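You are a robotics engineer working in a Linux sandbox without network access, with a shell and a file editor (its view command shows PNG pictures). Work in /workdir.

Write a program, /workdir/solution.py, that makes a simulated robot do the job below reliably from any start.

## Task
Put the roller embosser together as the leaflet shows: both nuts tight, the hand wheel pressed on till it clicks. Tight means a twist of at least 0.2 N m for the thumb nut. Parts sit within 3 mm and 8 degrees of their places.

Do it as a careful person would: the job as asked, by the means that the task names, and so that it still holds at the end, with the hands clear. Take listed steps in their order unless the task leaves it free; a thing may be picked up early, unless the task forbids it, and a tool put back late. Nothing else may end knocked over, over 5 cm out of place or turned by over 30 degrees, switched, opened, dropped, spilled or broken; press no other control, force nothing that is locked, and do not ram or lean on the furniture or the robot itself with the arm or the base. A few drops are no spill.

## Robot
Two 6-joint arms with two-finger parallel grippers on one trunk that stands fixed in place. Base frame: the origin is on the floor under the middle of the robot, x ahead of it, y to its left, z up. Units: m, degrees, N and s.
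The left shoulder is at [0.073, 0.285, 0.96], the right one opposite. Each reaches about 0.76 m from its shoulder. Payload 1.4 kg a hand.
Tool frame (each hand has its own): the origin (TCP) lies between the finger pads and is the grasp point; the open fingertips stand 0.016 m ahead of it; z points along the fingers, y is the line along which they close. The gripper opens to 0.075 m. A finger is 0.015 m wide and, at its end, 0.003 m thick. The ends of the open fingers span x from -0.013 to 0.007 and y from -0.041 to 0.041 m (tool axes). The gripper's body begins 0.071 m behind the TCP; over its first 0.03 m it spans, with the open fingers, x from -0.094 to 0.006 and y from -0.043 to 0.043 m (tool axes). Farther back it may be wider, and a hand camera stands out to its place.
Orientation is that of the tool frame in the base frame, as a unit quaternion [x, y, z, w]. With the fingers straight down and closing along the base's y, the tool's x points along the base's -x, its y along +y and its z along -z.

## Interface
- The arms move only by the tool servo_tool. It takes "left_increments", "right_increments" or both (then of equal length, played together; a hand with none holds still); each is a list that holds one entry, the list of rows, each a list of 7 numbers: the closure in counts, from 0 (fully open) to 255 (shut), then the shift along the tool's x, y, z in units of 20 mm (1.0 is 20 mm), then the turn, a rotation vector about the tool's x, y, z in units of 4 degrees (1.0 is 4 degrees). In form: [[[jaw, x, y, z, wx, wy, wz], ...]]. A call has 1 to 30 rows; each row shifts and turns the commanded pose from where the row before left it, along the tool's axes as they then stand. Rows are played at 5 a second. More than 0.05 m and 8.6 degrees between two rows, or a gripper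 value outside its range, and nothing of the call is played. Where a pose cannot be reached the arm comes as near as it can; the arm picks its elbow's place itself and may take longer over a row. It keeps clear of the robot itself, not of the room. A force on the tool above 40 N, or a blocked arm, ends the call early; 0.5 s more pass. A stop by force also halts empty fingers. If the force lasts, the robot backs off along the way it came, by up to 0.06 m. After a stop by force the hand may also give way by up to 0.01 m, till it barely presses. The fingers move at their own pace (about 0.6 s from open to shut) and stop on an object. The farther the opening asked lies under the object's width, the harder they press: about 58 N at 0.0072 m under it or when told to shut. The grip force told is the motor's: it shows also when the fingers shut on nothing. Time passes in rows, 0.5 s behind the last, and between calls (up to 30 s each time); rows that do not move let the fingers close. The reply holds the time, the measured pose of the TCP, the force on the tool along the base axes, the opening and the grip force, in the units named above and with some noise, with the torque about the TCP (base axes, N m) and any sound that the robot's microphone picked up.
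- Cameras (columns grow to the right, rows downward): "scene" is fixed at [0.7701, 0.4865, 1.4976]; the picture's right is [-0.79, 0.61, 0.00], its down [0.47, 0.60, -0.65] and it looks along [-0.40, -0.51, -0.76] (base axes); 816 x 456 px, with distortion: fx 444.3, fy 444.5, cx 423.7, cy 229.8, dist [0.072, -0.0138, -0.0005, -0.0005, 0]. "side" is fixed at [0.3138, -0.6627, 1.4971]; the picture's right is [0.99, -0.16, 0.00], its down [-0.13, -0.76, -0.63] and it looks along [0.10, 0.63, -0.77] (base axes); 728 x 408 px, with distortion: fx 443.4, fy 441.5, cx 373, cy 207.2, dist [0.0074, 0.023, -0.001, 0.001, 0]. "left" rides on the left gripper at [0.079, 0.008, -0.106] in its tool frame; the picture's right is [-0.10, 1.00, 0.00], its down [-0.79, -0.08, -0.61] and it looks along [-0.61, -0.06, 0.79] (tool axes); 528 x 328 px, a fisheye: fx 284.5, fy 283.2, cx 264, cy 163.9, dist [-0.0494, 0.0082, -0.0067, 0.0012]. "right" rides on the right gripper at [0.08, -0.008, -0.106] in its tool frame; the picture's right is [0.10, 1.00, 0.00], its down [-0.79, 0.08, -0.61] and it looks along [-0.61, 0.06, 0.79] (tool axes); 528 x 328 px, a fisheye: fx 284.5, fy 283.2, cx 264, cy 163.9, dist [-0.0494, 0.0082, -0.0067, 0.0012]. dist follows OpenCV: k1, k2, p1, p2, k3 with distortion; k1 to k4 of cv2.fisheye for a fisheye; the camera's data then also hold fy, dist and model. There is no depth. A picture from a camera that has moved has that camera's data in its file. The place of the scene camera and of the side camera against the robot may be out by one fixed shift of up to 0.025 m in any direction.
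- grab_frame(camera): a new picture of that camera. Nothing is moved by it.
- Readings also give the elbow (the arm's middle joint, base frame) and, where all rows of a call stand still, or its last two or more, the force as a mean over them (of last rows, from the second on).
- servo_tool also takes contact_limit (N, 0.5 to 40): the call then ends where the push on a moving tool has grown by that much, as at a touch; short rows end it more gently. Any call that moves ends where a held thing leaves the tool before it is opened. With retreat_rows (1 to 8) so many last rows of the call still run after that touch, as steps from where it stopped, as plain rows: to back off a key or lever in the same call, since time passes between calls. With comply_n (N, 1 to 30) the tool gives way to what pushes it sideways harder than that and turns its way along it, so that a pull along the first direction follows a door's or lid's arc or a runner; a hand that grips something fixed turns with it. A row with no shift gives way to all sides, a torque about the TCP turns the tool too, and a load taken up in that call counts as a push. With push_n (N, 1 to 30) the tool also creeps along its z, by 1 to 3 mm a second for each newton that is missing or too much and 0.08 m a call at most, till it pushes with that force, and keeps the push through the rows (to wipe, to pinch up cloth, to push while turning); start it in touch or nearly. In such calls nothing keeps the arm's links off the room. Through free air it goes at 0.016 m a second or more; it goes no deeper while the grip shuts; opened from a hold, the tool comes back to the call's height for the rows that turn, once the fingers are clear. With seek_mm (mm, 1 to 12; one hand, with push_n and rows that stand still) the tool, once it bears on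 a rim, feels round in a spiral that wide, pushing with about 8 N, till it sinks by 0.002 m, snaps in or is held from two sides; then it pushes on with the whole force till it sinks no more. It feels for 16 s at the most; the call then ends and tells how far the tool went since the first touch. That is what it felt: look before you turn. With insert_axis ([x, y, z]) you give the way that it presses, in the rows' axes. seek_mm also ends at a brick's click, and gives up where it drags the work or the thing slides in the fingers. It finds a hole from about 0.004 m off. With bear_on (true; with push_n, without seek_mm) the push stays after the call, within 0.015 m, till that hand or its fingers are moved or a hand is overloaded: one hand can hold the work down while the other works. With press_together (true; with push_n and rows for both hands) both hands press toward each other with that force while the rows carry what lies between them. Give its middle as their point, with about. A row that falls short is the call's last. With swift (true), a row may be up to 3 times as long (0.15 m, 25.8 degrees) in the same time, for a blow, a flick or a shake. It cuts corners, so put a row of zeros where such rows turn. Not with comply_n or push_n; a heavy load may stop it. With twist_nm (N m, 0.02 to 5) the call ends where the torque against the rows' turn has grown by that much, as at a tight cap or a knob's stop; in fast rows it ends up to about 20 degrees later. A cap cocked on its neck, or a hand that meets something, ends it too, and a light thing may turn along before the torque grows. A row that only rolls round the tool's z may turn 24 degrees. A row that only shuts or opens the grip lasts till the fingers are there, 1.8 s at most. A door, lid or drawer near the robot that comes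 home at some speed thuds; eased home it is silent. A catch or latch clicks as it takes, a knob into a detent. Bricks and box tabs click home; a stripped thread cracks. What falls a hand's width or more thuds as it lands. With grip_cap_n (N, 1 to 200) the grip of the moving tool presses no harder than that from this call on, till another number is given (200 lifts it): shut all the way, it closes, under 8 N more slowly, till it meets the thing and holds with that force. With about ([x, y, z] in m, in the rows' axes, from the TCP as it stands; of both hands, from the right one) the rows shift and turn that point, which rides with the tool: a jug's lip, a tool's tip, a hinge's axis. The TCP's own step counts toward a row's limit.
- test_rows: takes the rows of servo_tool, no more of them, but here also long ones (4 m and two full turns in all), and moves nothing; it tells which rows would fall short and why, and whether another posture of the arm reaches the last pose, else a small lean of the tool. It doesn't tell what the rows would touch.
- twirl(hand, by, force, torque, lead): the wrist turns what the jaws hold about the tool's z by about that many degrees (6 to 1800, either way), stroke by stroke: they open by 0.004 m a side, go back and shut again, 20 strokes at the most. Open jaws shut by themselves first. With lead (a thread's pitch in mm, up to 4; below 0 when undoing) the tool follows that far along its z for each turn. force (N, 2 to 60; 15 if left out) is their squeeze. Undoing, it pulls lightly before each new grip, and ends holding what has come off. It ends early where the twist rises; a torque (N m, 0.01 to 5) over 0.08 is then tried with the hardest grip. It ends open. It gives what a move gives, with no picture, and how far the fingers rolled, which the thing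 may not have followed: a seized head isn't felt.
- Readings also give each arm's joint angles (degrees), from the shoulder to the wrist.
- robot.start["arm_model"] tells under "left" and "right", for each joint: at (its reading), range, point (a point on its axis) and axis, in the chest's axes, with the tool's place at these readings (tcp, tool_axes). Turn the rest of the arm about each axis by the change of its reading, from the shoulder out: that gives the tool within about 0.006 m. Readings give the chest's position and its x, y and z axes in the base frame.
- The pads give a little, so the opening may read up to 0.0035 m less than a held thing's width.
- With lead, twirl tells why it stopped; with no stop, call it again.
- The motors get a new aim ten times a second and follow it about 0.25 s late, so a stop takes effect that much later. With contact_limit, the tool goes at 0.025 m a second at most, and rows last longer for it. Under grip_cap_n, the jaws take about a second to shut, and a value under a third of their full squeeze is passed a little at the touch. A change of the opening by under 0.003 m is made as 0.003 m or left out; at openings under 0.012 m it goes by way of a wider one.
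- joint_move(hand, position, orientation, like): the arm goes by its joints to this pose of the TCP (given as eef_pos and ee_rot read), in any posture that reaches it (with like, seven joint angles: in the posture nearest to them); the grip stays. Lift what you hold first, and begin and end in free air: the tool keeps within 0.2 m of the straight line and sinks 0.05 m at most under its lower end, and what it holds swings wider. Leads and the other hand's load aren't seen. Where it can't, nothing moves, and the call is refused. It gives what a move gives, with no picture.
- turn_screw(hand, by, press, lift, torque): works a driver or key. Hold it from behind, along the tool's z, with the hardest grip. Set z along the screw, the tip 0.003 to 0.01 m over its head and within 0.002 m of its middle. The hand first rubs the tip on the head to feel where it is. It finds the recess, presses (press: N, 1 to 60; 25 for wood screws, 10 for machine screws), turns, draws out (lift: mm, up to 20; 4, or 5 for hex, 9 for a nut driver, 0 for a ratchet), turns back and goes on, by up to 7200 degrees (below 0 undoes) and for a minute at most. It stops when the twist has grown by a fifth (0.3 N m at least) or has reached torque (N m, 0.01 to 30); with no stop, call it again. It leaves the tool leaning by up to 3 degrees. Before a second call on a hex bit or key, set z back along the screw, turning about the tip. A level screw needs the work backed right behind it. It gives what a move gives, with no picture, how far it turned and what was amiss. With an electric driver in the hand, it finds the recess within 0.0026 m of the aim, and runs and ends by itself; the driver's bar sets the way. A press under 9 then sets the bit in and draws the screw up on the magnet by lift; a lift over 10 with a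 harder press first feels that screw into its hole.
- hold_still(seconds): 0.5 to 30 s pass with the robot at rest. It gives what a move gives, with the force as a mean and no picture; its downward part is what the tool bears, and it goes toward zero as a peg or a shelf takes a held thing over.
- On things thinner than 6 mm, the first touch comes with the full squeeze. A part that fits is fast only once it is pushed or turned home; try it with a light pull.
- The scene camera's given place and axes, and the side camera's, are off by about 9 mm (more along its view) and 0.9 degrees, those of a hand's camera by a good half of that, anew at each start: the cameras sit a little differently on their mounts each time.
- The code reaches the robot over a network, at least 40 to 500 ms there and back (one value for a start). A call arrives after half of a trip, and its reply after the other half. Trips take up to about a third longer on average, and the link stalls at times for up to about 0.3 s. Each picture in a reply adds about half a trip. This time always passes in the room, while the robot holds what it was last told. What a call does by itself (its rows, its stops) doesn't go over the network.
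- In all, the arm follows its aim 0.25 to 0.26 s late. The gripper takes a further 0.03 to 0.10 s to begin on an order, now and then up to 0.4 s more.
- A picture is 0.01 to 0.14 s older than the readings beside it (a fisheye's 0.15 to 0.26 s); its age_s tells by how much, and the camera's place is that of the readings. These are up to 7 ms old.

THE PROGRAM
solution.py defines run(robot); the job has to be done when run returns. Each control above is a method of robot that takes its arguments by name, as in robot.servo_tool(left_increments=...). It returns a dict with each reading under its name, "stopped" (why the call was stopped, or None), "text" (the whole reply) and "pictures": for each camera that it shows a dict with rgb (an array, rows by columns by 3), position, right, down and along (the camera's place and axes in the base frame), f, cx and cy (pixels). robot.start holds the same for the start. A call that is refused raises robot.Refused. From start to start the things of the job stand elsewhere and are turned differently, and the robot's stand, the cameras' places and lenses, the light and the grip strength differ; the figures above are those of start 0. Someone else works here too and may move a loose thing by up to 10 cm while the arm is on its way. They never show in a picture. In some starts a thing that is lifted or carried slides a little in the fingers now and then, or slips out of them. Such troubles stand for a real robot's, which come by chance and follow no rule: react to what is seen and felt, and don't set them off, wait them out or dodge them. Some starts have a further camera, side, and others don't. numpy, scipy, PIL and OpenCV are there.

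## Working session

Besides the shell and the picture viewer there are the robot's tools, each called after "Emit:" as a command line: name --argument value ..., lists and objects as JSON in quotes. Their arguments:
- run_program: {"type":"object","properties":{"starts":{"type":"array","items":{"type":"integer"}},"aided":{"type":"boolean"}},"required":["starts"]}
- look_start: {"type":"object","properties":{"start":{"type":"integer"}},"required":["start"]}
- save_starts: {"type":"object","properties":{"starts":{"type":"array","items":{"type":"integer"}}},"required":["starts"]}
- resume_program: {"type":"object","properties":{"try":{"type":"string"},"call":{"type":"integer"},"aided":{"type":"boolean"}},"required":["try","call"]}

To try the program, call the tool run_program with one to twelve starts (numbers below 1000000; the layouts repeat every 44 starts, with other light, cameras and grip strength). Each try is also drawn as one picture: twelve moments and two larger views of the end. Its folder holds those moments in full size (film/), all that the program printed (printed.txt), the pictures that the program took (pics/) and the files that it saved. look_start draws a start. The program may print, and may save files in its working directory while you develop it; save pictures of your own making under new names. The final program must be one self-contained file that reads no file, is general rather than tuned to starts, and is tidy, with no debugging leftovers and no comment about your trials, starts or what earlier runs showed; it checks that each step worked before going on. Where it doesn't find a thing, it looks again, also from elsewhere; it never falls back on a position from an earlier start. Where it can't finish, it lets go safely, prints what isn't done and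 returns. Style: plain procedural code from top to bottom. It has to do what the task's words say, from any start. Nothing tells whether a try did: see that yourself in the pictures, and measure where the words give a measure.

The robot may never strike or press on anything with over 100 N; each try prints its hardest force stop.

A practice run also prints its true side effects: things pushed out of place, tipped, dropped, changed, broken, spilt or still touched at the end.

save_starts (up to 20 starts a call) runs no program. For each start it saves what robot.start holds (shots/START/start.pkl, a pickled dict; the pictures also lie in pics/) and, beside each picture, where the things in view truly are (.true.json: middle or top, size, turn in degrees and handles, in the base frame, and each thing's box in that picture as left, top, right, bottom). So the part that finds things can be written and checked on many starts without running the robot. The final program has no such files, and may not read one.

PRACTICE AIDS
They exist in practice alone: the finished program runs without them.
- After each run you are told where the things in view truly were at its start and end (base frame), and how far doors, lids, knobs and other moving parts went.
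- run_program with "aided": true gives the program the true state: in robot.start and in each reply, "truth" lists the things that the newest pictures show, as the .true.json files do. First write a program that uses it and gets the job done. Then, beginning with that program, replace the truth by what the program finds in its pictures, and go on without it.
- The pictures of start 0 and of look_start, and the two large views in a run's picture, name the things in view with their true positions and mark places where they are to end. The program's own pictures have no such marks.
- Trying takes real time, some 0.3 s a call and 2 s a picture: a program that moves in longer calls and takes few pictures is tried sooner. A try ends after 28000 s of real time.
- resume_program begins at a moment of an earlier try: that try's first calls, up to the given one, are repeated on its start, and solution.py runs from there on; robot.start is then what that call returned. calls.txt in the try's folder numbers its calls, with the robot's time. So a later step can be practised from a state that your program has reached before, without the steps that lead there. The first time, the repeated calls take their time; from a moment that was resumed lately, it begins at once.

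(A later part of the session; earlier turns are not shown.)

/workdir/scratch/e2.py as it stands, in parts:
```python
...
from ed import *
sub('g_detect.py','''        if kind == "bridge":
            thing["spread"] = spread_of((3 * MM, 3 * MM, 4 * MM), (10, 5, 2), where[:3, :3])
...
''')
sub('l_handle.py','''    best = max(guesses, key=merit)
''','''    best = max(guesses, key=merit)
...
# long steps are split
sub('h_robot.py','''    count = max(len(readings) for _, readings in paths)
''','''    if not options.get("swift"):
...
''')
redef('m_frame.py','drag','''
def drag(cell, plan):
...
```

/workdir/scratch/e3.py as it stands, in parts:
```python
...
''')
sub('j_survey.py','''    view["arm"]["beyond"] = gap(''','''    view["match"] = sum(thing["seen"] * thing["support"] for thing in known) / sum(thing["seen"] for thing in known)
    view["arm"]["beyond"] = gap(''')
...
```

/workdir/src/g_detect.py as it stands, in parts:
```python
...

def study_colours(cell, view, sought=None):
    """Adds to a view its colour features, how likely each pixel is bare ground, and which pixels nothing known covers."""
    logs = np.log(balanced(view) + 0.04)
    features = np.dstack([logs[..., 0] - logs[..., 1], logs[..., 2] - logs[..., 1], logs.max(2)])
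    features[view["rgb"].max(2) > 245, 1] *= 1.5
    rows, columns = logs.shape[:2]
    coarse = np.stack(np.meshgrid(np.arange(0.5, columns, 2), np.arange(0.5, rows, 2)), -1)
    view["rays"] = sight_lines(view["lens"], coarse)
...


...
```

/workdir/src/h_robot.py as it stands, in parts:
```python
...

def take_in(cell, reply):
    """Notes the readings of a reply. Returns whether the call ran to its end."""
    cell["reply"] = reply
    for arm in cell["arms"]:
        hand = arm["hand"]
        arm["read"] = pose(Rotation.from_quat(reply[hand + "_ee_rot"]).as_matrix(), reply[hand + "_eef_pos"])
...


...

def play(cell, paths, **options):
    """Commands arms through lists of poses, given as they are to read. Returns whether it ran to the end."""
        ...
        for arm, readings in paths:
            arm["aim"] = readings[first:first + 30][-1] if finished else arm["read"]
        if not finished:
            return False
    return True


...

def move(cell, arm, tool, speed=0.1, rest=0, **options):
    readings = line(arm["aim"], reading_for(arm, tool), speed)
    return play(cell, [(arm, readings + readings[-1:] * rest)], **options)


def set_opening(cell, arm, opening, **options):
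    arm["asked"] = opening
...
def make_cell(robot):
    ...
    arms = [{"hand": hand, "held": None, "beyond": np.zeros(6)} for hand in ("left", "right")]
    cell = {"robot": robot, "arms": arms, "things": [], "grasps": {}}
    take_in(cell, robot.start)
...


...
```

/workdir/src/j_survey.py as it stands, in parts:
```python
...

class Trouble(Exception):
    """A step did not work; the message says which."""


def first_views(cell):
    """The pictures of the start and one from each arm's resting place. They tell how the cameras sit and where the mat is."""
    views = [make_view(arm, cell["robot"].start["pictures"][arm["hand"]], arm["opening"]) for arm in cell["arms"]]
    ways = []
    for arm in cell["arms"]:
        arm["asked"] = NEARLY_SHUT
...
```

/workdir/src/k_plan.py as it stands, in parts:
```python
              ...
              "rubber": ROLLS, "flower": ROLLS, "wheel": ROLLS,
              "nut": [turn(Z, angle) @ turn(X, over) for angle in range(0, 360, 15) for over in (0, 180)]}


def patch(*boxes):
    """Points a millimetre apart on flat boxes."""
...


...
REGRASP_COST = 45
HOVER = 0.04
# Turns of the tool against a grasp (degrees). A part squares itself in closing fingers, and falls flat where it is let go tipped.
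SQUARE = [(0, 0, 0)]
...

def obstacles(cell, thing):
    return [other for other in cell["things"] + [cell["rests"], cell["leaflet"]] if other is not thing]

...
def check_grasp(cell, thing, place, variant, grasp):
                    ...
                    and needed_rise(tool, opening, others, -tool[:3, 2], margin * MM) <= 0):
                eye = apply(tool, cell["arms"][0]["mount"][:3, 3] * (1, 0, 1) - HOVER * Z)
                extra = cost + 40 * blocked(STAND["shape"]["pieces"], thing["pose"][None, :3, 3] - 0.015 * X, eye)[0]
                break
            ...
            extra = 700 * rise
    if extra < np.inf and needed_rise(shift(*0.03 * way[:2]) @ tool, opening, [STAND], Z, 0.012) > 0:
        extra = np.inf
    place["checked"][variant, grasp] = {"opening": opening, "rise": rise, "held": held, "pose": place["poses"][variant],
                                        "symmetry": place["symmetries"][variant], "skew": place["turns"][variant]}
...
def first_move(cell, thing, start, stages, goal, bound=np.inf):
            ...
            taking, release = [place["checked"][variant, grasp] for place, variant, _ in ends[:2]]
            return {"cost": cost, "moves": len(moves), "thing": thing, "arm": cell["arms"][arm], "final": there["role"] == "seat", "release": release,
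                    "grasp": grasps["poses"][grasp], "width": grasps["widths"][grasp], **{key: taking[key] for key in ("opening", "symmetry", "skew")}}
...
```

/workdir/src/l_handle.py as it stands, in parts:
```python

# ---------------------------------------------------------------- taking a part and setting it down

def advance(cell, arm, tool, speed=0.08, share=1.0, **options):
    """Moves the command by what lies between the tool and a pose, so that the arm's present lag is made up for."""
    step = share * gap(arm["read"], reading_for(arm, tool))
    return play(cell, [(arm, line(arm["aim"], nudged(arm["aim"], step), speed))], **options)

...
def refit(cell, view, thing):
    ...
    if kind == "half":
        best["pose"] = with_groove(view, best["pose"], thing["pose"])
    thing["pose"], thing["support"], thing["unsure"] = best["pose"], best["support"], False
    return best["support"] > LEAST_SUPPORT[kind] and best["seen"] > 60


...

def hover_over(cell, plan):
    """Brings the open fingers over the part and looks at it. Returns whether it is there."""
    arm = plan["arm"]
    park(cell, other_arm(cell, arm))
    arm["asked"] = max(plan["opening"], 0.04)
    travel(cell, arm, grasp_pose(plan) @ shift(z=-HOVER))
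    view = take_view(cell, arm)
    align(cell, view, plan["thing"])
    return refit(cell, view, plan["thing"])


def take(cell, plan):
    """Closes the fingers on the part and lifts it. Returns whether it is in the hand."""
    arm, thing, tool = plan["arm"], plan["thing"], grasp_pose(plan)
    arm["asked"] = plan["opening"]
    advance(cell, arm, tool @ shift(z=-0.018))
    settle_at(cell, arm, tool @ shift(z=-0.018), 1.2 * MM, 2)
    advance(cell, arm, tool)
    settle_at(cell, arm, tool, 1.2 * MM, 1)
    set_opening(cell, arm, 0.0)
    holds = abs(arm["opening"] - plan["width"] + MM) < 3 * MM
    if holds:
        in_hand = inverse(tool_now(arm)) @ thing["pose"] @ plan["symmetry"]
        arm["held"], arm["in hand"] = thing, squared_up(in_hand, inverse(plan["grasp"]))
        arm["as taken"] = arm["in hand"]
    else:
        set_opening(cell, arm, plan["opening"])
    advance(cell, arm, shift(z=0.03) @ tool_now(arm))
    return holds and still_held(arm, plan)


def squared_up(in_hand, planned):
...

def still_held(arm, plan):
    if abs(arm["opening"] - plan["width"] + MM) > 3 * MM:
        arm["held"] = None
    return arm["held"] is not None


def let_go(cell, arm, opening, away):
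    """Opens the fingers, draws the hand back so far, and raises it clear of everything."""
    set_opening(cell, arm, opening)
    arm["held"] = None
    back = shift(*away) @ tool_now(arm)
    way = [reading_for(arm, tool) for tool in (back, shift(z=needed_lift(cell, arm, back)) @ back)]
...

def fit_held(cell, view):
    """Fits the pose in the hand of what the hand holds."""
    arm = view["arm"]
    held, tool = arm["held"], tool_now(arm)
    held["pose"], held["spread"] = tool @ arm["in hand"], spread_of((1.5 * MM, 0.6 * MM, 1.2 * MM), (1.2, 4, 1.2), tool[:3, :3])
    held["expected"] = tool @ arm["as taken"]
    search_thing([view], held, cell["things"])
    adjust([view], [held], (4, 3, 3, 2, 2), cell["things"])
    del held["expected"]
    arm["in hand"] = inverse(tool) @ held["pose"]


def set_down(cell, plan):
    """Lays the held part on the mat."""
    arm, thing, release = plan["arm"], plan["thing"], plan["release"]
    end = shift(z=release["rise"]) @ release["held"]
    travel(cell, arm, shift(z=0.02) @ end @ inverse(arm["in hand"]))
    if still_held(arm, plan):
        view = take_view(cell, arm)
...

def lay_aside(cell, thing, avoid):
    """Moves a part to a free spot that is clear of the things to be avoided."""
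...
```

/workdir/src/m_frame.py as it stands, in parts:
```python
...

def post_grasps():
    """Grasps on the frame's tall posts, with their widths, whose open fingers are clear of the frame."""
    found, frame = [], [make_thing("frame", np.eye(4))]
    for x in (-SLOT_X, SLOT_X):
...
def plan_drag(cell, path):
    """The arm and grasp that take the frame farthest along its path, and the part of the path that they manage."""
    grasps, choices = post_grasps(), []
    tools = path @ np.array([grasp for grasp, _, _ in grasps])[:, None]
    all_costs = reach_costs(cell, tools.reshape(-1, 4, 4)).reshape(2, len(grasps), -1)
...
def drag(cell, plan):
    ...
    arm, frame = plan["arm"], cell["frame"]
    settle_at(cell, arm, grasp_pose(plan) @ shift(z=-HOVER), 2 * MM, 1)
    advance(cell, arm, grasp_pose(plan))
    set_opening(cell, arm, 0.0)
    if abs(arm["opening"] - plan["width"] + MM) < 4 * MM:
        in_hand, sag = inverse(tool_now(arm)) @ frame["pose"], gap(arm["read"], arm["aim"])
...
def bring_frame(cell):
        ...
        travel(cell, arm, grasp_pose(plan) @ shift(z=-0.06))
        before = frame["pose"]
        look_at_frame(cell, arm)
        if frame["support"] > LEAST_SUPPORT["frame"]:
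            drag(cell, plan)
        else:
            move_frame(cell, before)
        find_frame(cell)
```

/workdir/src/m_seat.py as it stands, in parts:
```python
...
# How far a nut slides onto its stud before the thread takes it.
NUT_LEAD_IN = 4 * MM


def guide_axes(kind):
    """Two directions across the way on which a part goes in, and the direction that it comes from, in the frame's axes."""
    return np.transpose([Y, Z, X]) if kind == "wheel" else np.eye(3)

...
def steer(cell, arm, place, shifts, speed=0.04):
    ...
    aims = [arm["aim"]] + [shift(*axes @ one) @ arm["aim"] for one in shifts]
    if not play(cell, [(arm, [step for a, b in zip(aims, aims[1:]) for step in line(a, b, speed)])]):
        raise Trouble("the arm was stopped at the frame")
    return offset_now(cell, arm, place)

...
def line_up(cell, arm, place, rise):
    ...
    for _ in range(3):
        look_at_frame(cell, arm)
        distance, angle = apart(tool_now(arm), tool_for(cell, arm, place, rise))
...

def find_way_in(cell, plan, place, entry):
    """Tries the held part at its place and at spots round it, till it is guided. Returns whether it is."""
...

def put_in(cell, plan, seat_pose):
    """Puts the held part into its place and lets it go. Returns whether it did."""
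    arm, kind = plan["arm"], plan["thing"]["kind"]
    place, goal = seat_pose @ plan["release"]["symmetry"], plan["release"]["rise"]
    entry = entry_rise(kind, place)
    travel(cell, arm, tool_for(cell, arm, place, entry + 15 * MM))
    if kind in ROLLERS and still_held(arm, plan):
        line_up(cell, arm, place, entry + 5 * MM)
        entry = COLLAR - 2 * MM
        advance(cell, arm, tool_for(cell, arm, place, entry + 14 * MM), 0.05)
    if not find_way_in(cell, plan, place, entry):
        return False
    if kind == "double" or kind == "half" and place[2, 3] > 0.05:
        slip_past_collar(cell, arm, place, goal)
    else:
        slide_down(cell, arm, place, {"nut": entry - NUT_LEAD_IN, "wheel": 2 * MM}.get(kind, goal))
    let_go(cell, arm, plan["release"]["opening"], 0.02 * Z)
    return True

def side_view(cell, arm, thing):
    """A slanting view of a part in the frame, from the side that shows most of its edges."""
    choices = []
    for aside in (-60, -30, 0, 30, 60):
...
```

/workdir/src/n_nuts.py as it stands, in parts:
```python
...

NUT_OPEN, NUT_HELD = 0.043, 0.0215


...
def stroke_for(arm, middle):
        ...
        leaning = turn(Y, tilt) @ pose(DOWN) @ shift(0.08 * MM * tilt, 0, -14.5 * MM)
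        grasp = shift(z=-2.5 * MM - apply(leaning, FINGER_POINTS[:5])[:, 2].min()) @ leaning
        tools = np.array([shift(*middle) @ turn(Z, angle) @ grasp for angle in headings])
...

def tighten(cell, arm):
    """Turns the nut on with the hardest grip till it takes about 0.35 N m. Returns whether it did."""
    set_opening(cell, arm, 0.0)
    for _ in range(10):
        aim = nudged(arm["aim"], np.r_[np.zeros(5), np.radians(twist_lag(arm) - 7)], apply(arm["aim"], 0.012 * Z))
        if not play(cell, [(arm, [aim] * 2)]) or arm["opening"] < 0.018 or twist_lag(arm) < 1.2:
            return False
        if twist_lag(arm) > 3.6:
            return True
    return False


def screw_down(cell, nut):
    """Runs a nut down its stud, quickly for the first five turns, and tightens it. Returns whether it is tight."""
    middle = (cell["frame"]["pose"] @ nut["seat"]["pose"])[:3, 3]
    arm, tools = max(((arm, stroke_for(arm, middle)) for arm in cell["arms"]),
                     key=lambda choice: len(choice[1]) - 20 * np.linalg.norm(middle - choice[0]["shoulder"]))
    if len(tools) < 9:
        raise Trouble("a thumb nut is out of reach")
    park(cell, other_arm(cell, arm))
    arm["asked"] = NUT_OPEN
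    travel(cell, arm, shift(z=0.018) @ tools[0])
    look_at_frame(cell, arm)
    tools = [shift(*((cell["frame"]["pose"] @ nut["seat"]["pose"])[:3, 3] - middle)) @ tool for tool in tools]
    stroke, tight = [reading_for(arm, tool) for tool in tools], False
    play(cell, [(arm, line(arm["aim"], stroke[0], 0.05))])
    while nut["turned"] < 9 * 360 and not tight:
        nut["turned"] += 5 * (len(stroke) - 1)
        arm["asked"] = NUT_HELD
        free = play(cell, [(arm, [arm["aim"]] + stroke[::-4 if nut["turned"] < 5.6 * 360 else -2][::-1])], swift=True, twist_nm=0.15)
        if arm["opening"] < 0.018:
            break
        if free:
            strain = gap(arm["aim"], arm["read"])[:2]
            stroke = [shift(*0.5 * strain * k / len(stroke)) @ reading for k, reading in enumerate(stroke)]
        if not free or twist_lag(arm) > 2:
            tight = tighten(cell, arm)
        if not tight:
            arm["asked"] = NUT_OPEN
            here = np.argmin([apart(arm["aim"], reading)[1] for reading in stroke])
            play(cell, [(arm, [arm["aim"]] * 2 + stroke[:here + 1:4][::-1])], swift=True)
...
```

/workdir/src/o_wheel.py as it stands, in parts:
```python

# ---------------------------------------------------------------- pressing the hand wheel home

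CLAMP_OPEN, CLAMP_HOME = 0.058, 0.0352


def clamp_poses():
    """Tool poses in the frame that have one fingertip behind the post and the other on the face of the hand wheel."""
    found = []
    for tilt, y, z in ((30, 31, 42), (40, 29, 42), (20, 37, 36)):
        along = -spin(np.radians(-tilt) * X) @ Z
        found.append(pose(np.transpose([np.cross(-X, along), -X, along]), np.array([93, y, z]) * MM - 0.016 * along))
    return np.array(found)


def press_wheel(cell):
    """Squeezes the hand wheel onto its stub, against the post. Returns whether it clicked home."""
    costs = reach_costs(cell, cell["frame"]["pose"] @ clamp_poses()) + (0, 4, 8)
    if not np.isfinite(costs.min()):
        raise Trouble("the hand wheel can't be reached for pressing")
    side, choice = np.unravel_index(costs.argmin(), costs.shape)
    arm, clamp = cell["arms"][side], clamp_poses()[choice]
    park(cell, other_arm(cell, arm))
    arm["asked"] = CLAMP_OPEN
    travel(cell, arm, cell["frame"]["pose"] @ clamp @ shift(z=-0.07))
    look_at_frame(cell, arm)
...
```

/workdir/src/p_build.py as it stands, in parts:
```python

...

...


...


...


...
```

View /workdir/runs/029_start7/506_check_wheel.jpg

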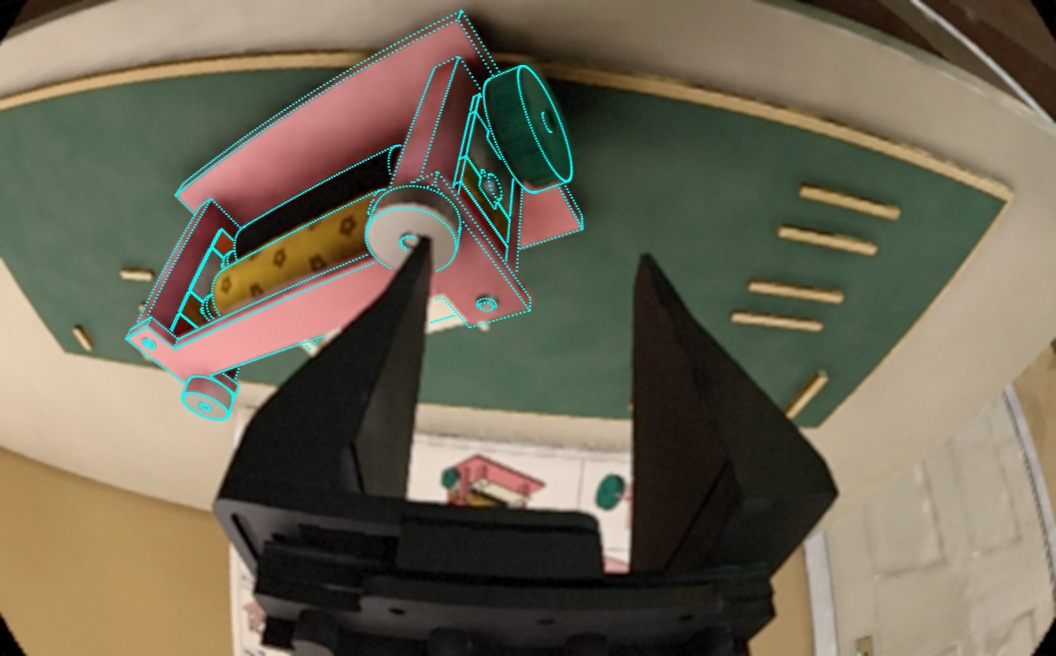

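```bash
cd /workdir && cp -r src scratch/src_bak4 && cat > scratch/e1.py <<'EOF'
import sys; sys.path[:0]=['/workdir/tools']
from ed import *
# ---- h_robot
sub('h_robot.py','''def take_in(cell, reply):''','''class Trouble(Exception):
    """A step can't be done; the message says why."""


class Slip(Exception):
    """The held part has left the fingers."""


def take_in(cell, reply):''')
sub('j_survey.py','''class Trouble(Exception):
    """A step did not work; the message says which."""


''','')
sub('h_robot.py','''            arm["aim"] = readings[first:first + 30][-1] if finished else arm["read"]
''','''            arm["aim"] = readings[first:first + 30][-1] if finished else arm["read"]
            if arm["held"] and ("left the tool" in str(cell["reply"]["stopped"]) or not grips(arm, arm["width"])):
                arm["held"] = None
                raise Slip()
''')
sub('h_robot.py','''def play(cell, paths, **options):''','''def grips(arm, width):
    """Whether the shut fingers have something of this width between them."""
    return max(width - 4.2 * MM, 0.7 * MM) < arm["opening"] < width + 2 * MM


def play(cell, paths, **options):''')
redef('h_robot.py','travel','''
def cut_short(arm):
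    """Whether the arm is farther from its aim than it trails in free air; the robot drops what it can't reach."""
    distance, angle = apart(arm["aim"], arm["read"])
    return distance > 0.014 or angle > 2.2


def travel(cell, arm, tool, rest=1):
    """Takes the tool to a pose over whatever lies between. Returns whether it got there."""
    for _ in range(3):
        if cut_short(arm):
            arm["aim"] = arm["read"]
        readings = way_to(cell, arm, tool)
        arm["beyond"] = np.zeros(6)
        if play(cell, [(arm, readings + readings[-1:] * rest)]) and not cut_short(arm):
            return True
    return False
''')
sub('h_robot.py','''def move(cell, arm, tool, speed=0.1, rest=0, **options):
    readings = line(arm["aim"], reading_for(arm, tool), speed)
    return play(cell, [(arm, readings + readings[-1:] * rest)], **options)


''','')
sub('h_robot.py','''    cell["reply"] = reply
''','''    cell["reply"] = reply
    cell["clicked"] |= any(sound in reply["text"] for sound in ("snap", "click"))
''')
sub('h_robot.py','''"things": [], "grasps": {}}''','''"things": [], "grasps": {}, "clicked": False}''')
# ---- k_plan
sub('k_plan.py','''                eye = apply(tool, cell["arms"][0]["mount"][:3, 3] * (1, 0, 1) - HOVER * Z)
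''','''                eye = apply(hover_pose(tool), cell["arms"][0]["mount"][:3, 3] * (1, 0, 1))
''')
sub('k_plan.py','''    if extra < np.inf and needed_rise(shift(*0.03 * way[:2]) @ tool, opening, [STAND], Z, 0.012) > 0:
        extra = np.inf
''','''    passed = (tool, tool @ shift(z=-APPROACH) if place["role"] == "take" else shift(*0.055 * way[:2]) @ tool)
    if extra < np.inf and any(needed_rise(one, opening, [STAND], Z, 0.01) > 0 for one in passed):
        extra = np.inf
''')
sub('k_plan.py','''HOVER = 0.04
''','''# The last stretch to a grasp runs along the fingers.
APPROACH = 0.018
''')
sub('k_plan.py','''def obstacles(cell, thing):''','''def hover_pose(tool):
    return shift(z=0.022) @ tool @ shift(z=-APPROACH)


def obstacles(cell, thing):''')
sub('k_plan.py','''"final": there["role"] == "seat", "release": release,''','''"final": there["role"] == "seat", "release": release,''')
# ---- l_handle
sub('l_handle.py','''        best["pose"] = with_groove(view, best["pose"], thing["pose"])
''','''        best["pose"] = with_groove(view, best["pose"], thing["pose"])
    else:
        best["pose"] = min((best["pose"] @ same for same in LOOK_ALIKES[kind]), key=lambda one: apart(one, thing["pose"])[1])
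''')
sub('k_plan.py','''def patch(*boxes):''','''def patch(*boxes):''')
sub('k_plan.py','''for over in (0, 180)]}
''','''for over in (0, 180)]}
LOOK_ALIKES = dict(SYMMETRIES, wheel=[roll @ half for roll in ROLLS for half in HALF_TURNS])
''')
redef('l_handle.py','hover_over','''
def hover_over(cell, plan):
    """Brings the open fingers over the part and looks at it. Returns whether it is there."""
    arm = plan["arm"]
    park(cell, other_arm(cell, arm))
    arm["asked"] = max(plan["opening"], 0.04)
    travel(cell, arm, hover_pose(grasp_pose(plan)))
    if plan["thing"]["seat"]:
        return look_at_frame(cell, arm)["frame seen"]
    view = take_view(cell, arm)
    align(cell, view, plan["thing"])
    return refit(cell, view, plan["thing"])
''')
redef('l_handle.py','take','''
def take(cell, plan):
    """Closes the fingers on the part and lifts it. Returns whether it is in the hand."""
    arm, thing, tool = plan["arm"], plan["thing"], grasp_pose(plan)
    arm["asked"] = plan["opening"]
    advance(cell, arm, tool @ shift(z=-APPROACH))
    settle_at(cell, arm, tool @ shift(z=-APPROACH), 1.2 * MM, 2)
    advance(cell, arm, tool)
    settle_at(cell, arm, tool, 1.2 * MM, 1)
    set_opening(cell, arm, 0.0)
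    if not grips(arm, plan["width"]):
        thing["unsure"] = True
        let_go(cell, arm, plan["opening"], -APPROACH * tool[:3, 2])
        return False
    arm["in hand"] = arm["as taken"] = squared_up(inverse(tool_now(arm)) @ thing["pose"] @ plan["symmetry"], inverse(plan["grasp"]))
    arm["way back"] = {"held": tool_now(arm) @ arm["in hand"], "pose": thing["pose"], "rise": 0.0, "opening": plan["opening"]}
    arm["held"], arm["width"], thing["seat"] = thing, plan["width"], None
    advance(cell, arm, shift(z=0.03) @ tool_now(arm))
    return True
''')
sub('l_handle.py','''def still_held(arm, plan):
    if abs(arm["opening"] - plan["width"] + MM) > 3 * MM:
        arm["held"] = None
    return arm["held"] is not None


''','')
sub('l_handle.py','''    set_opening(cell, arm, opening)
    arm["held"] = None
''','''    arm["held"] = None
    set_opening(cell, arm, opening)
''')
redef('l_handle.py','fit_held','''
def fit_held(cell, view):
    """Fits the pose in the hand of what the hand holds: as it was taken, or slid in the fingers if that fits clearly better."""
    arm = view["arm"]
    tool, guesses = tool_now(arm), []
    others = [thing for thing in cell["things"] if thing is not arm["held"]]
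    for slide in (1, 3.5):
        guess = make_thing(arm["held"]["kind"], tool @ arm["in hand"], spread_of(np.array([1.5 * slide, 0.6, 1.2 * slide]) * MM, (1.2, 4 * slide, 1.2), tool[:3, :3]))
        guess["expected"] = tool @ arm["as taken"]
        search_thing([view], guess, others)
        adjust([view], [guess], (4, 3, 3, 2, 2), others)
        guesses.append(guess)
    slid = merit(guesses[1]) > 1.5 * max(merit(guesses[0]), 0) + 15
    if guesses[slid]["seen"] > 80:
        arm["in hand"] = inverse(tool) @ shift(*SEEN_NEARER * unit((guesses[slid]["pose"] - view["camera"])[:3, 3])) @ guesses[slid]["pose"]
        arm["as taken"] = arm["in hand"] if slid else arm["as taken"]
    arm["held"].update(pose=tool @ arm["in hand"], support=guesses[slid]["support"], seen=guesses[slid]["seen"])
''')
sub('l_handle.py','''# ---------------------------------------------------------------- taking a part and setting it down
''','''# ---------------------------------------------------------------- taking a part and setting it down

# A held part's blurred outline makes it seem nearer to the camera by this much.
SEEN_NEARER = 1.1 * MM

''')
redef('l_handle.py','set_down','''
def set_down(cell, arm, release):
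    """Lays the held part down."""
    thing, end = arm["held"], shift(z=release["rise"]) @ release["held"]
    travel(cell, arm, shift(z=0.02) @ end @ inverse(arm["in hand"]))
    view = take_view(cell, arm)
    align(cell, view, thing)
    fit_held(cell, view)
    settle_at(cell, arm, shift(z=0.008) @ end @ inverse(arm["in hand"]), 1.5 * MM)
    advance(cell, arm, shift(z=-2.5 * MM) @ end @ inverse(arm["in hand"]), 0.03)
    let_go(cell, arm, release["opening"], -0.025 * tool_now(arm)[:3, 2])
    thing["pose"], thing["unsure"] = release["pose"], apart(release["pose"], release["held"])[1] > 5
''')
redef('l_handle.py','lay_aside','''
def recover(cell, plan):
    """After a slip: raises the empty hand and looks for the part."""
    let_go(cell, plan["arm"], plan["opening"], 0.02 * Z)
    look_for(cell, plan["thing"])


def lay_aside(cell, thing, avoid):
    """Moves a part to a free spot that is clear of the things to be avoided."""
    for _ in range(4):
        plan = any(other is thing for other in cell["things"]) and plan_aside(cell, thing, avoid)
        try:
            if plan and pick_up(cell, plan):
                set_down(cell, plan["arm"], plan["release"])
                return
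        except Slip:
            recover(cell, plan)
''')
redef('l_handle.py','look_at_frame','''
def look_at_frame(cell, arm):
    """Takes a view and fits the frame, the hand's place and the pose of what it holds. Returns the view."""
    view = take_view(cell, arm)
    frame = make_thing("frame", cell["frame"]["pose"], spread_of((2.5 * MM, 2.5 * MM, 0.01 * MM), (0.01, 0.01, 1)))
    others = [thing for thing in cell["things"] if thing is not cell["frame"]]
    view["camera"] = tool_now(arm) @ arm["mount"]
    search_camera(view, [frame], others, spread_of(2 * MM, 0.6))
    adjust([view], [frame], (4, 3, 3, 2, 2), others, CAMERA_SPREAD)
    view["frame seen"] = frame["support"] > LEAST_SUPPORT["frame"] or frame["seen"] < 150
    cell["frame"]["support"] = frame["support"]
    if view["frame seen"]:
        move_frame(cell, frame["pose"])
        arm["beyond"] = gap(true_tool(arm, arm["read"]), view["camera"] @ inverse(arm["mount"]))
    view["camera"] = tool_now(arm) @ arm["mount"]
    if arm["held"]:
        fit_held(cell, view)
    return view
''')
# ---- m_frame
sub('m_frame.py','''    settle_at(cell, arm, grasp_pose(plan) @ shift(z=-HOVER), 2 * MM, 1)''','''    settle_at(cell, arm, grasp_pose(plan) @ shift(z=-0.04), 2 * MM, 1)''')
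sub('m_frame.py','''    if abs(arm["opening"] - plan["width"] + MM) < 4 * MM:''','''    if grips(arm, plan["width"]):''')
sub('m_frame.py','''        before = frame["pose"]
        look_at_frame(cell, arm)
        if frame["support"] > LEAST_SUPPORT["frame"]:
            drag(cell, plan)
        else:
            move_frame(cell, before)
''','''        if look_at_frame(cell, arm)["frame seen"]:
            drag(cell, plan)
''')
sub('m_frame.py','''def post_grasps():
    """Grasps on the frame's tall posts, with their widths, whose open fingers are clear of the frame."""
    found, frame = [], [make_thing("frame", np.eye(4))]''','''def post_grasps(cell):
    """Grasps on the frame's tall posts, with their widths, whose open fingers are clear of the frame and of what is in it."""
    found = []
    frame = [make_thing("frame", np.eye(4))] + [make_thing(thing["kind"], thing["seat"]["pose"]) for thing in cell["things"] if thing["seat"]]''')
sub('m_frame.py','''    grasps, choices = post_grasps(), []
''','''    grasps, choices = post_grasps(cell), []
    if not grasps:
        return None
''')
# ---- m_seat
sub('m_seat.py','''NUT_LEAD_IN = 4 * MM
''','''NUT_LEAD_IN = 4 * MM
# Where a part is first held and looked at (mm): so far beside its way in, and so far before it would touch.
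FIRST_HOVER = {"feed": (0, -15, 15), "wheel": (0, 0, 40)}
# How far short of its place a part may be let go; the others slide home by themselves once they are guided.
MOST_SHORT = {"bridge": 4 * MM, "feed": 4 * MM, "wheel": 6 * MM}
''')
sub('m_seat.py','''    if not play(cell, [(arm, [step for a, b in zip(aims, aims[1:]) for step in line(a, b, speed)])]):
        raise Trouble("the arm was stopped at the frame")
''','''    play(cell, [(arm, [step for a, b in zip(aims, aims[1:]) for step in line(a, b, speed)])])
''')
redef('m_seat.py','line_up','''
def near_hole(arm):
    """The held feed plate's hole that is next to the fingers, in the plate's own axes."""
    return FEED_X * MM * np.sign(inverse(arm["in hand"])[0, 3]) * X


def tipped(arm, place, degrees):
    """The feed plate's place, turned about its near hole so that the far end is up."""
    return place @ nudged(np.eye(4), np.r_[0, 0, 0, np.radians(degrees) * np.cross(Z, unit(near_hole(arm)))], near_hole(arm))


def swing_onto_pin(cell, arm, place):
    """With the feed plate's near hole on its pin, lowers the far end and swings it to and fro over the other pin."""
    levelling = gap(arm["held"]["pose"], cell["frame"]["pose"] @ tipped(arm, place, -1))[3:]
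    pivot = apply(arm["aim"] @ arm["in hand"], near_hole(arm))
    aims = [arm["aim"]] + [nudged(arm["aim"], np.r_[-7 * MM * Z, levelling + np.radians(swing) * Z], pivot) for swing in (0, 3, -3, 2, 0)]
    play(cell, [(arm, [step for a, b in zip(aims, aims[1:]) for step in line(a, b, 0.03, 1.2)])])


def line_up(cell, arm, place, rise):
    """Brings the held part to rest over its place, looking again after each long correction. Returns whether the frame is there."""
    for _ in range(3):
        if not look_at_frame(cell, arm)["frame seen"]:
            return False
        distance, angle = apart(tool_now(arm), tool_for(cell, arm, place, rise))
        settle_at(cell, arm, tool_for(cell, arm, place, rise), 1.2 * MM, 2)
        if distance < 0.015 and angle < 3:
            break
    return True
''')
redef('m_seat.py','find_way_in','''
def bring_home(cell, arm, place, goal):
    """Takes a part that has found its way in down to a rise. Returns whether it got near enough to be let go."""
    kind = arm["held"]["kind"]
    if kind == "feed":
        swing_onto_pin(cell, arm, place)
    if kind == "double" or kind == "half" and place[2, 3] > 0.05:
        slip_past_collar(cell, arm, place, goal)
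    else:
        slide_down(cell, arm, place, goal)
    if kind == "wheel":
        look_at_frame(cell, arm)
    return offset_now(cell, arm, place)[2] < MOST_SHORT.get(kind, np.inf)


def feel_way_in(cell, arm, place, entry, goal):
    """Tries the held part at its place and at spots round it, till it is guided and goes home. Returns whether it did."""
    entering, rim = tipped(arm, place, 3) if arm["held"]["kind"] == "feed" else place, entry
    for attempt in range(16):
        aside = 1.1 * MM * np.sqrt(attempt % 8) * spin(2.4 * attempt * Z)[:2, 0]
        if attempt % 4 < 2 and not line_up(cell, arm, entering, rim + 7 * MM):
            break
        rise = enter(cell, arm, entering, rim, aside)
        if rise < rim - 2 * MM and bring_home(cell, arm, place, goal):
            return True
        rim = max(entry, min(rise, entry + 3 * MM))
        advance(cell, arm, tool_for(cell, arm, entering, rim + 13 * MM), 0.05)
    return False
''')
redef('m_seat.py','put_in','''
def put_in(cell, plan, seat_pose):
    """Puts the held part into its place and lets it go. Returns whether it did."""
    arm, kind = plan["arm"], plan["thing"]["kind"]
    place = seat_pose @ plan["release"]["symmetry"]
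    entry, hover = entry_rise(kind, place), np.array(FIRST_HOVER.get(kind, (0, 0, 15))) * MM
    travel(cell, arm, tool_for(cell, arm, place, entry + hover[2], hover[:2]))
    if kind in ROLLERS:
        if not line_up(cell, arm, place, entry + 5 * MM):
            return False
        entry = COLLAR - 2 * MM
        advance(cell, arm, tool_for(cell, arm, place, entry + 14 * MM), 0.05)
    if not feel_way_in(cell, arm, place, entry, {"nut": entry - NUT_LEAD_IN, "wheel": 2 * MM}.get(kind, plan["release"]["rise"])):
        return False
    let_go(cell, arm, plan["release"]["opening"], 0.02 * Z)
    return True
''')
s=open('/workdir/src/m_seat.py').read()
s=s[:s.index('\n\ndef side_view')]
open('/workdir/src/m_seat.py','w').write(s)
open('/workdir/src/n_check.py','w').write('''

# ---------------------------------------------------------------- checking that a part sits

def side_view(cell, arm, thing, earlier):
    """A slanting view of a part in the frame, from a new side that shows well how far in it is."""
    way, choices = cell["frame"]["pose"][:3, :3] @ guide_axes(thing["kind"])[:, 2], []
    for aside in range(-90, 91, 30):
        for tilt in (10, 30):
            tool, cost = viewpoint(cell, arm, thing["pose"][:3, 3], 0.16 + thing["shape"]["radius"], aside, tilt)
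            view = dict(cell["blank view"], arm=arm, camera=tool @ arm["mount"], opening=arm["opening"])
            edges = edges_of(view, thing, *visible_outline(view, thing, cell["things"]))
            shown = edges["length"] @ np.abs(edges["slope"] @ (way @ view["camera"][:3, :3])) * MM
            repeats = sum(apart(view["camera"], other["camera"])[1] < 25 for other in earlier)
            choices.append((np.log(shown + 1) - 0.01 * cost - 0.002 * apart(tool_now(arm), tool)[1] - 2 * repeats, tool))
    travel(cell, arm, max(choices, key=lambda choice: choice[0])[1])
    return look_at_frame(cell, arm)


def stuck_poses(kind, place, least):
    """Poses in the frame in which a part may have stuck on its way in: level or, if it is long, with one end up."""
    rises = np.arange(least + 4.5 * MM, entry_rise(kind, place) + 4 * MM, 2.5 * MM)
    found = [shift(*rise * guide_axes(kind)[:, 2]) @ place for rise in rises]
    if SHAPES[kind]["radius"] > 0.04:
        span = 2 * (FEED_X if kind == "feed" else SLOT_X) * MM
        found += [shift(z=rise / 2) @ place @ turn(Y, side * np.degrees(rise / span)) for rise in rises[1:] for side in (-1, 1)]
    return found


def colour_share(views, thing, others):
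    """The share of a part's visible surface that has its own colour rather than that of the frame or the mat."""
    shares = [[0.0]]
    for view in views:
        points = apply(thing["pose"], thing["shape"]["skin"])
        pixels = project(view["lens"], apply(inverse(view["camera"]), points))
        facing = (thing["shape"]["normals"] @ thing["pose"][:3, :3].T * unit(view["camera"][:3, 3] - points)).sum(1) > 0.3
        shown = facing & in_picture(view, pixels) & ~hidden(view, points + 0.5 * MM * unit(view["camera"][:3, 3] - points), others + [thing])
        features = sample(colour_features(view), pixels)[shown]
        rivals = 0.3 + bell(features, *COLOURS["mat"]) + bell(features, *COLOURS["frame"]) * (thing["kind"] != "bridge")
        shares.append(bell(features, *COLOURS[thing["kind"]]) > rivals)
    return np.concatenate(shares).mean()


def fit_in_frame(cell, views, thing, where):
    """The part fitted close to a pose in the frame."""
    axes, others = cell["frame"]["pose"][:3, :3], [other for other in cell["things"] if other is not thing]
    guess = make_thing(thing["kind"], cell["frame"]["pose"] @ where, spread_of((2 * MM if thing["kind"] in ROLLERS else 0.6 * MM, 0.6 * MM, 0.5 * MM), 0.8, axes))
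    adjust(views, [guess], (3, 2, 2), others)
    return guess


def sits(cell, arm, thing, place, rise=0.0):
    """Whether a part is in the frame, that far before its place. If it isn't, notes where it is stuck, or looks for it."""
    kind, views = thing["kind"], []
    thing["seat"], thing["pose"] = place, cell["frame"]["pose"] @ place["pose"]
    others = [other for other in cell["things"] if other is not thing]
    for _ in range(3):
        views.append(side_view(cell, arm, thing, views))
        seated = fit_in_frame(cell, views, thing, shift(*rise * guide_axes(kind)[:, 2]) @ place["pose"])
        stuck = max((fit_in_frame(cell, views, thing, where) for where in stuck_poses(kind, place["pose"], rise)), key=lambda guess: guess["support"])
        if seated["support"] > max(stuck["support"] - 0.04, 0.18) and colour_share(views, seated, others) > 0.25:
            return True
    if stuck["support"] > 0.25 and colour_share(views, stuck, others) > 0.25:
        thing["seat"], thing["pose"] = {"pose": inverse(cell["frame"]["pose"]) @ stuck["pose"], "stuck": True}, stuck["pose"]
    else:
        look_for(cell, thing)
    return False
''')
sub('g_detect.py','''def study_colours(cell, view, sought=None):
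    """Adds to a view its colour features, how likely each pixel is bare ground, and which pixels nothing known covers."""
    logs = np.log(balanced(view) + 0.04)
    features = np.dstack([logs[..., 0] - logs[..., 1], logs[..., 2] - logs[..., 1], logs.max(2)])
    features[view["rgb"].max(2) > 245, 1] *= 1.5
    rows, columns = logs.shape[:2]
''','''def colour_features(view):
    logs = np.log(balanced(view) + 0.04)
    features = np.dstack([logs[..., 0] - logs[..., 1], logs[..., 2] - logs[..., 1], logs.max(2)])
    features[view["rgb"].max(2) > 245, 1] *= 1.5
    return features


def study_colours(cell, view, sought=None):
    """Adds to a view its colour features, how likely each pixel is bare ground, and which pixels nothing known covers."""
    features = colour_features(view)
    rows, columns = features.shape[:2]
''')
# ---- nuts
s=open('/workdir/src/n_nuts.py').read()
s=s.replace('shift(z=-2.5 * MM - apply','shift(z=-MM - apply').replace('NUT_OPEN, NUT_HELD = 0.043, 0.0215\n','NUT_OPEN, NUT_HELD, NUT_LOST = 0.043, 0.0215, 0.0222\n# A nut goes down a millimetre a turn, and takes about six turns.\nNUT_TRAVEL = 6 * MM\n')
s=s[:s.index('def tighten')]+'''def tighten(cell, arm):
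    """Turns the nut on with the hardest grip till it takes about 0.4 N m. Returns whether it did."""
    set_opening(cell, arm, 0.0)
    for _ in range(10):
        aim = nudged(arm["aim"], np.r_[np.zeros(5), np.radians(twist_lag(arm) - 7)], apply(arm["aim"], 0.012 * Z))
        if not play(cell, [(arm, [aim] * 2)]) or arm["opening"] < 0.018 or twist_lag(arm) < 1.2:
            return False
        if twist_lag(arm) > 3.5 and cell["reply"][arm["hand"] + "_wrist_torque"][2] > 0.35:
            return True
    return False


def run_down(cell, arm, nut, stroke):
    """Turns the nut stroke by stroke, quickly for the first five turns, and tightens it. Returns whether it got tight."""
    lead, strain, snug = (arm["aim"] - stroke[0])[:3, 3], np.zeros(3), False
    for _ in range(10 * 72 // len(stroke)):
        aims = [shift(*lead + strain * k / len(stroke)) @ reading for k, reading in enumerate(stroke)]
        if snug and tighten(cell, arm):
            return True
        if not snug:
            arm["asked"] = NUT_HELD
            play(cell, [(arm, [arm["aim"]] + aims[::-4 if nut["turns"] < 5.1 else -2][::-1])], swift=True, twist_nm=0.15)
            if arm["opening"] < NUT_LOST:
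                return False
        snug = not snug and (bool(cell["reply"]["stopped"]) or twist_lag(arm) > 2)
        strain += 0.5 * gap(arm["aim"], arm["read"])[:3] * (1, 1, 0)
        here = np.argmin([apart(arm["aim"], aim)[1] for aim in aims])
        nut["turns"] += here / 72
        arm["asked"] = NUT_OPEN
        play(cell, [(arm, [arm["aim"]] * 2 + aims[:here + 1:4][::-1])], swift=True)
        lead += 0.5 * gap(arm["read"], grip_height(nut) @ stroke[0])[:3]
    return False


def grip_height(nut):
    """The fingers take a nut higher up while it is still high on its stud."""
    return shift(z=0.5 * max(NUT_TRAVEL - nut["turns"] * MM, 0))


def screw_down(cell, nut):
    """Brings a hand over a nut on its stud and screws it down. Returns that arm if the nut got tight."""
    middle = (cell["frame"]["pose"] @ nut["seat"]["pose"])[:3, 3]
    arm, tools = max(((arm, stroke_for(arm, middle)) for arm in cell["arms"]),
                     key=lambda choice: len(choice[1]) - 20 * np.linalg.norm(middle - choice[0]["shoulder"]))
    if len(tools) < 14:
        raise Trouble("a thumb nut is out of reach")
    park(cell, other_arm(cell, arm))
    arm["asked"] = NUT_OPEN
    travel(cell, arm, shift(z=0.022) @ tools[0])
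    look_at_frame(cell, arm)
    tools = [shift(*((cell["frame"]["pose"] @ nut["seat"]["pose"])[:3, 3] - middle)) @ tool for tool in tools]
    settle_at(cell, arm, grip_height(nut) @ tools[0], 1.2 * MM)
    tight = run_down(cell, arm, nut, [reading_for(arm, tool) for tool in tools])
    let_go(cell, arm, NUT_OPEN, 0.02 * Z)
    return arm if tight else None
'''
open('/workdir/src/n_nuts.py','w').write(s)
open('/workdir/src/o_wheel.py','w').write('''

# ---------------------------------------------------------------- pressing the hand wheel home

CLAMP_OPEN = 0.066
CLAMP_BACK = shift(z=-0.022)


def clamp_poses():
    """Tool poses in the frame that have one fingertip behind the post and the other on the face of the hand wheel."""
    found = []
    for tilt, y, z in ((24, 34, 37), (31, 31.5, 42), (40, 29, 43)):
        along = -spin(np.radians(-tilt) * X) @ Z
        found.append(pose(np.transpose([np.cross(-X, along), -X, along]), np.array([92.5, y, z]) * MM - 0.016 * along))
    return np.array(found)


def clamp_costs(cell, where):
    """For each arm and clamping pose, what it costs with the frame at that pose."""
    tools = where @ clamp_poses()
    crowded = [needed_rise(tool @ CLAMP_BACK, CLAMP_OPEN, [STAND], Z, 4 * MM) > 0 for tool in tools]
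    return reach_costs(cell, tools) + np.where(crowded, np.inf, 0)


def press_wheel(cell):
    """Squeezes the hand wheel onto its stub, against the post. Returns whether it has clicked home."""
    costs = clamp_costs(cell, cell["frame"]["pose"])
    if not np.isfinite(costs.min()):
        raise Trouble("the hand wheel can't be reached for pressing")
    side, choice = np.unravel_index(costs.argmin(), costs.shape)
    arm, clamp = cell["arms"][side], clamp_poses()[choice]
    park(cell, other_arm(cell, arm))
    arm["asked"] = CLAMP_OPEN
    travel(cell, arm, cell["frame"]["pose"] @ shift(z=0.06) @ clamp @ CLAMP_BACK)
    look_at_frame(cell, arm)
    tool = cell["frame"]["pose"] @ clamp
    settle_at(cell, arm, shift(z=0.05) @ tool @ CLAMP_BACK, 1.5 * MM, 2)
    settle_at(cell, arm, tool @ CLAMP_BACK, 1.5 * MM, 2)
    advance(cell, arm, tool, 0.04)
    settle_at(cell, arm, tool, 1.5 * MM, 2)
    set_opening(cell, arm, 0.0)
    let_go(cell, arm, CLAMP_OPEN, tool[:3, :3] @ CLAMP_BACK[:3, 3])
    return cell["clicked"]
''')
open('/workdir/src/p_build.py','w').write('''

# ---------------------------------------------------------------- the assembly, step by step

def candidates(cell, kind):
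    """The parts of a kind that may go in next: one that is stuck on its way in, or else the loose ones."""
    things = [thing for thing in cell["things"] if thing["kind"] == kind]
    return [thing for thing in things if thing["seat"] and "stuck" in thing["seat"]] or [thing for thing in things if not thing["seat"]]


def next_move(cell, place):
    """The next move that brings a part nearer to this place."""
    if not candidates(cell, place["kind"]):
        search(cell, place["kind"])
    if not candidates(cell, place["kind"]):
        raise Trouble("no " + place["name"] + " was found")
    plan = plan_move(cell, candidates(cell, place["kind"]), cell["frame"]["pose"] @ place["pose"])
    if not plan:
        raise Trouble("the " + place["name"] + " can't be taken where it lies")
    return plan


def make_move(cell, plan, place):
    """Takes the part, and lays it down anew or puts it in. Returns whether it may now be in its place."""
    arm, thing = plan["arm"], plan["thing"]
    try:
        if not pick_up(cell, plan):
            return bool(thing["seat"])
        if plan["final"] and put_in(cell, plan, place["pose"]):
            return True
        set_down(cell, arm, arm["way back"] if plan["final"] else plan["release"])
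    except Slip:
        let_go(cell, arm, plan["opening"], 0.02 * Z)
        if apart(thing["pose"], cell["frame"]["pose"] @ place["pose"])[0] < 0.1:
            return True
        look_for(cell, thing)
        return False
    if plan["final"]:
        find_frame(cell)
        bring_frame(cell)
    return False


def make_tight(cell, nut, place):
    """Screws a nut down till it is tight and seen to be down. Returns False if it has come off its stud."""
    nut["turns"] = 0.0
    for _ in range(4):
        arm = screw_down(cell, nut)
        if sits(cell, arm or best_viewer(cell, nut["pose"][:3, 3]), nut, place) and arm:
            return True
        if missing(cell, "nut") or not any(thing is nut for thing in cell["things"]):
            return False
        nut["seat"] = place
    raise Trouble("a thumb nut did not get tight")


def fit_part(cell, place):
    """Brings a part to its place in the frame and makes it fast there, beginning anew after a mishap."""
    kind, cell["clicked"] = place["kind"], False
    for _ in range(16):
        plan = next_move(cell, place)
        if make_move(cell, plan, place) and sits(cell, plan["arm"], plan["thing"], place, {"nut": NUT_TRAVEL, "wheel": MM}.get(kind, 0.0)):
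            if kind == "wheel" and not any(press_wheel(cell) for _ in range(3)):
                raise Trouble("the hand wheel did not click home")
            if kind != "nut" or make_tight(cell, plan["thing"], place):
                return
    raise Trouble("the " + place["name"] + " did not go in")


def run(robot):
    cell, done = make_cell(robot), 0
    try:
        survey(cell)
        bring_frame(cell)
        for place in SEATS:
            fit_part(cell, place)
            done += 1
    except (Trouble, robot.Refused) as trouble:
        print("Stopped:", trouble)
        print("Not done:", ", ".join(place["name"] for place in SEATS[done:]))
    for arm in cell["arms"]:
        if arm["held"]:
            set_down(cell, arm, arm["way back"])
        park(cell, arm)
''')
EOF
python3 scratch/e1.py && python3 - <<'EOF'
import sys; sys.path[:0]=['/workdir/tools']
from off import *
import pickle
st=pickle.load(open('shots/0/start.pkl','rb'))
print(st['text'][:3000] if 'text' in st else st.keys())
EOF
```

```text
time_s: 0.0
left_eef_pos: [0.2734, 0.0101, 0.9787]
left_ee_rot: [0.001, 1.0, -0.002, 0.003]
left_wrist_force: [-0.7, -0.1, 0.1]
left_wrist_torque: [0.02, 0.03, -0.01]
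left_grip_width: 0.075
left_finger_force: 0.0
left_joint angles: [48.5, 25.9, 0.0, 73.0, 80.9, 90.1, 48.3]
left_elbow: [0.15, 0.199, 1.1981]
right_eef_pos: [0.2791, -0.2769, 0.978]
right_ee_rot: [0.001, 1.0, 0.001, -0.005]
right_wrist_force: [0.9, 1.6, 0.7]
right_wrist_torque: [0.01, -0.03, -0.01]
right_grip_width: 0.075
right_finger_force: 0.1
right_joint angles: [4.9, -1.2, 0.0, 106.4, 75.4, 89.9, 5.0]
right_elbow: [0.0739, -0.2989, 1.2238]
chest position: [-0.0002, -0.0001, 0.9601]
chest axes: [[1.0, 0.0, 0.0], [0.0, 1.0, 0.0], [0.0, 0.0, 1.0]]
```

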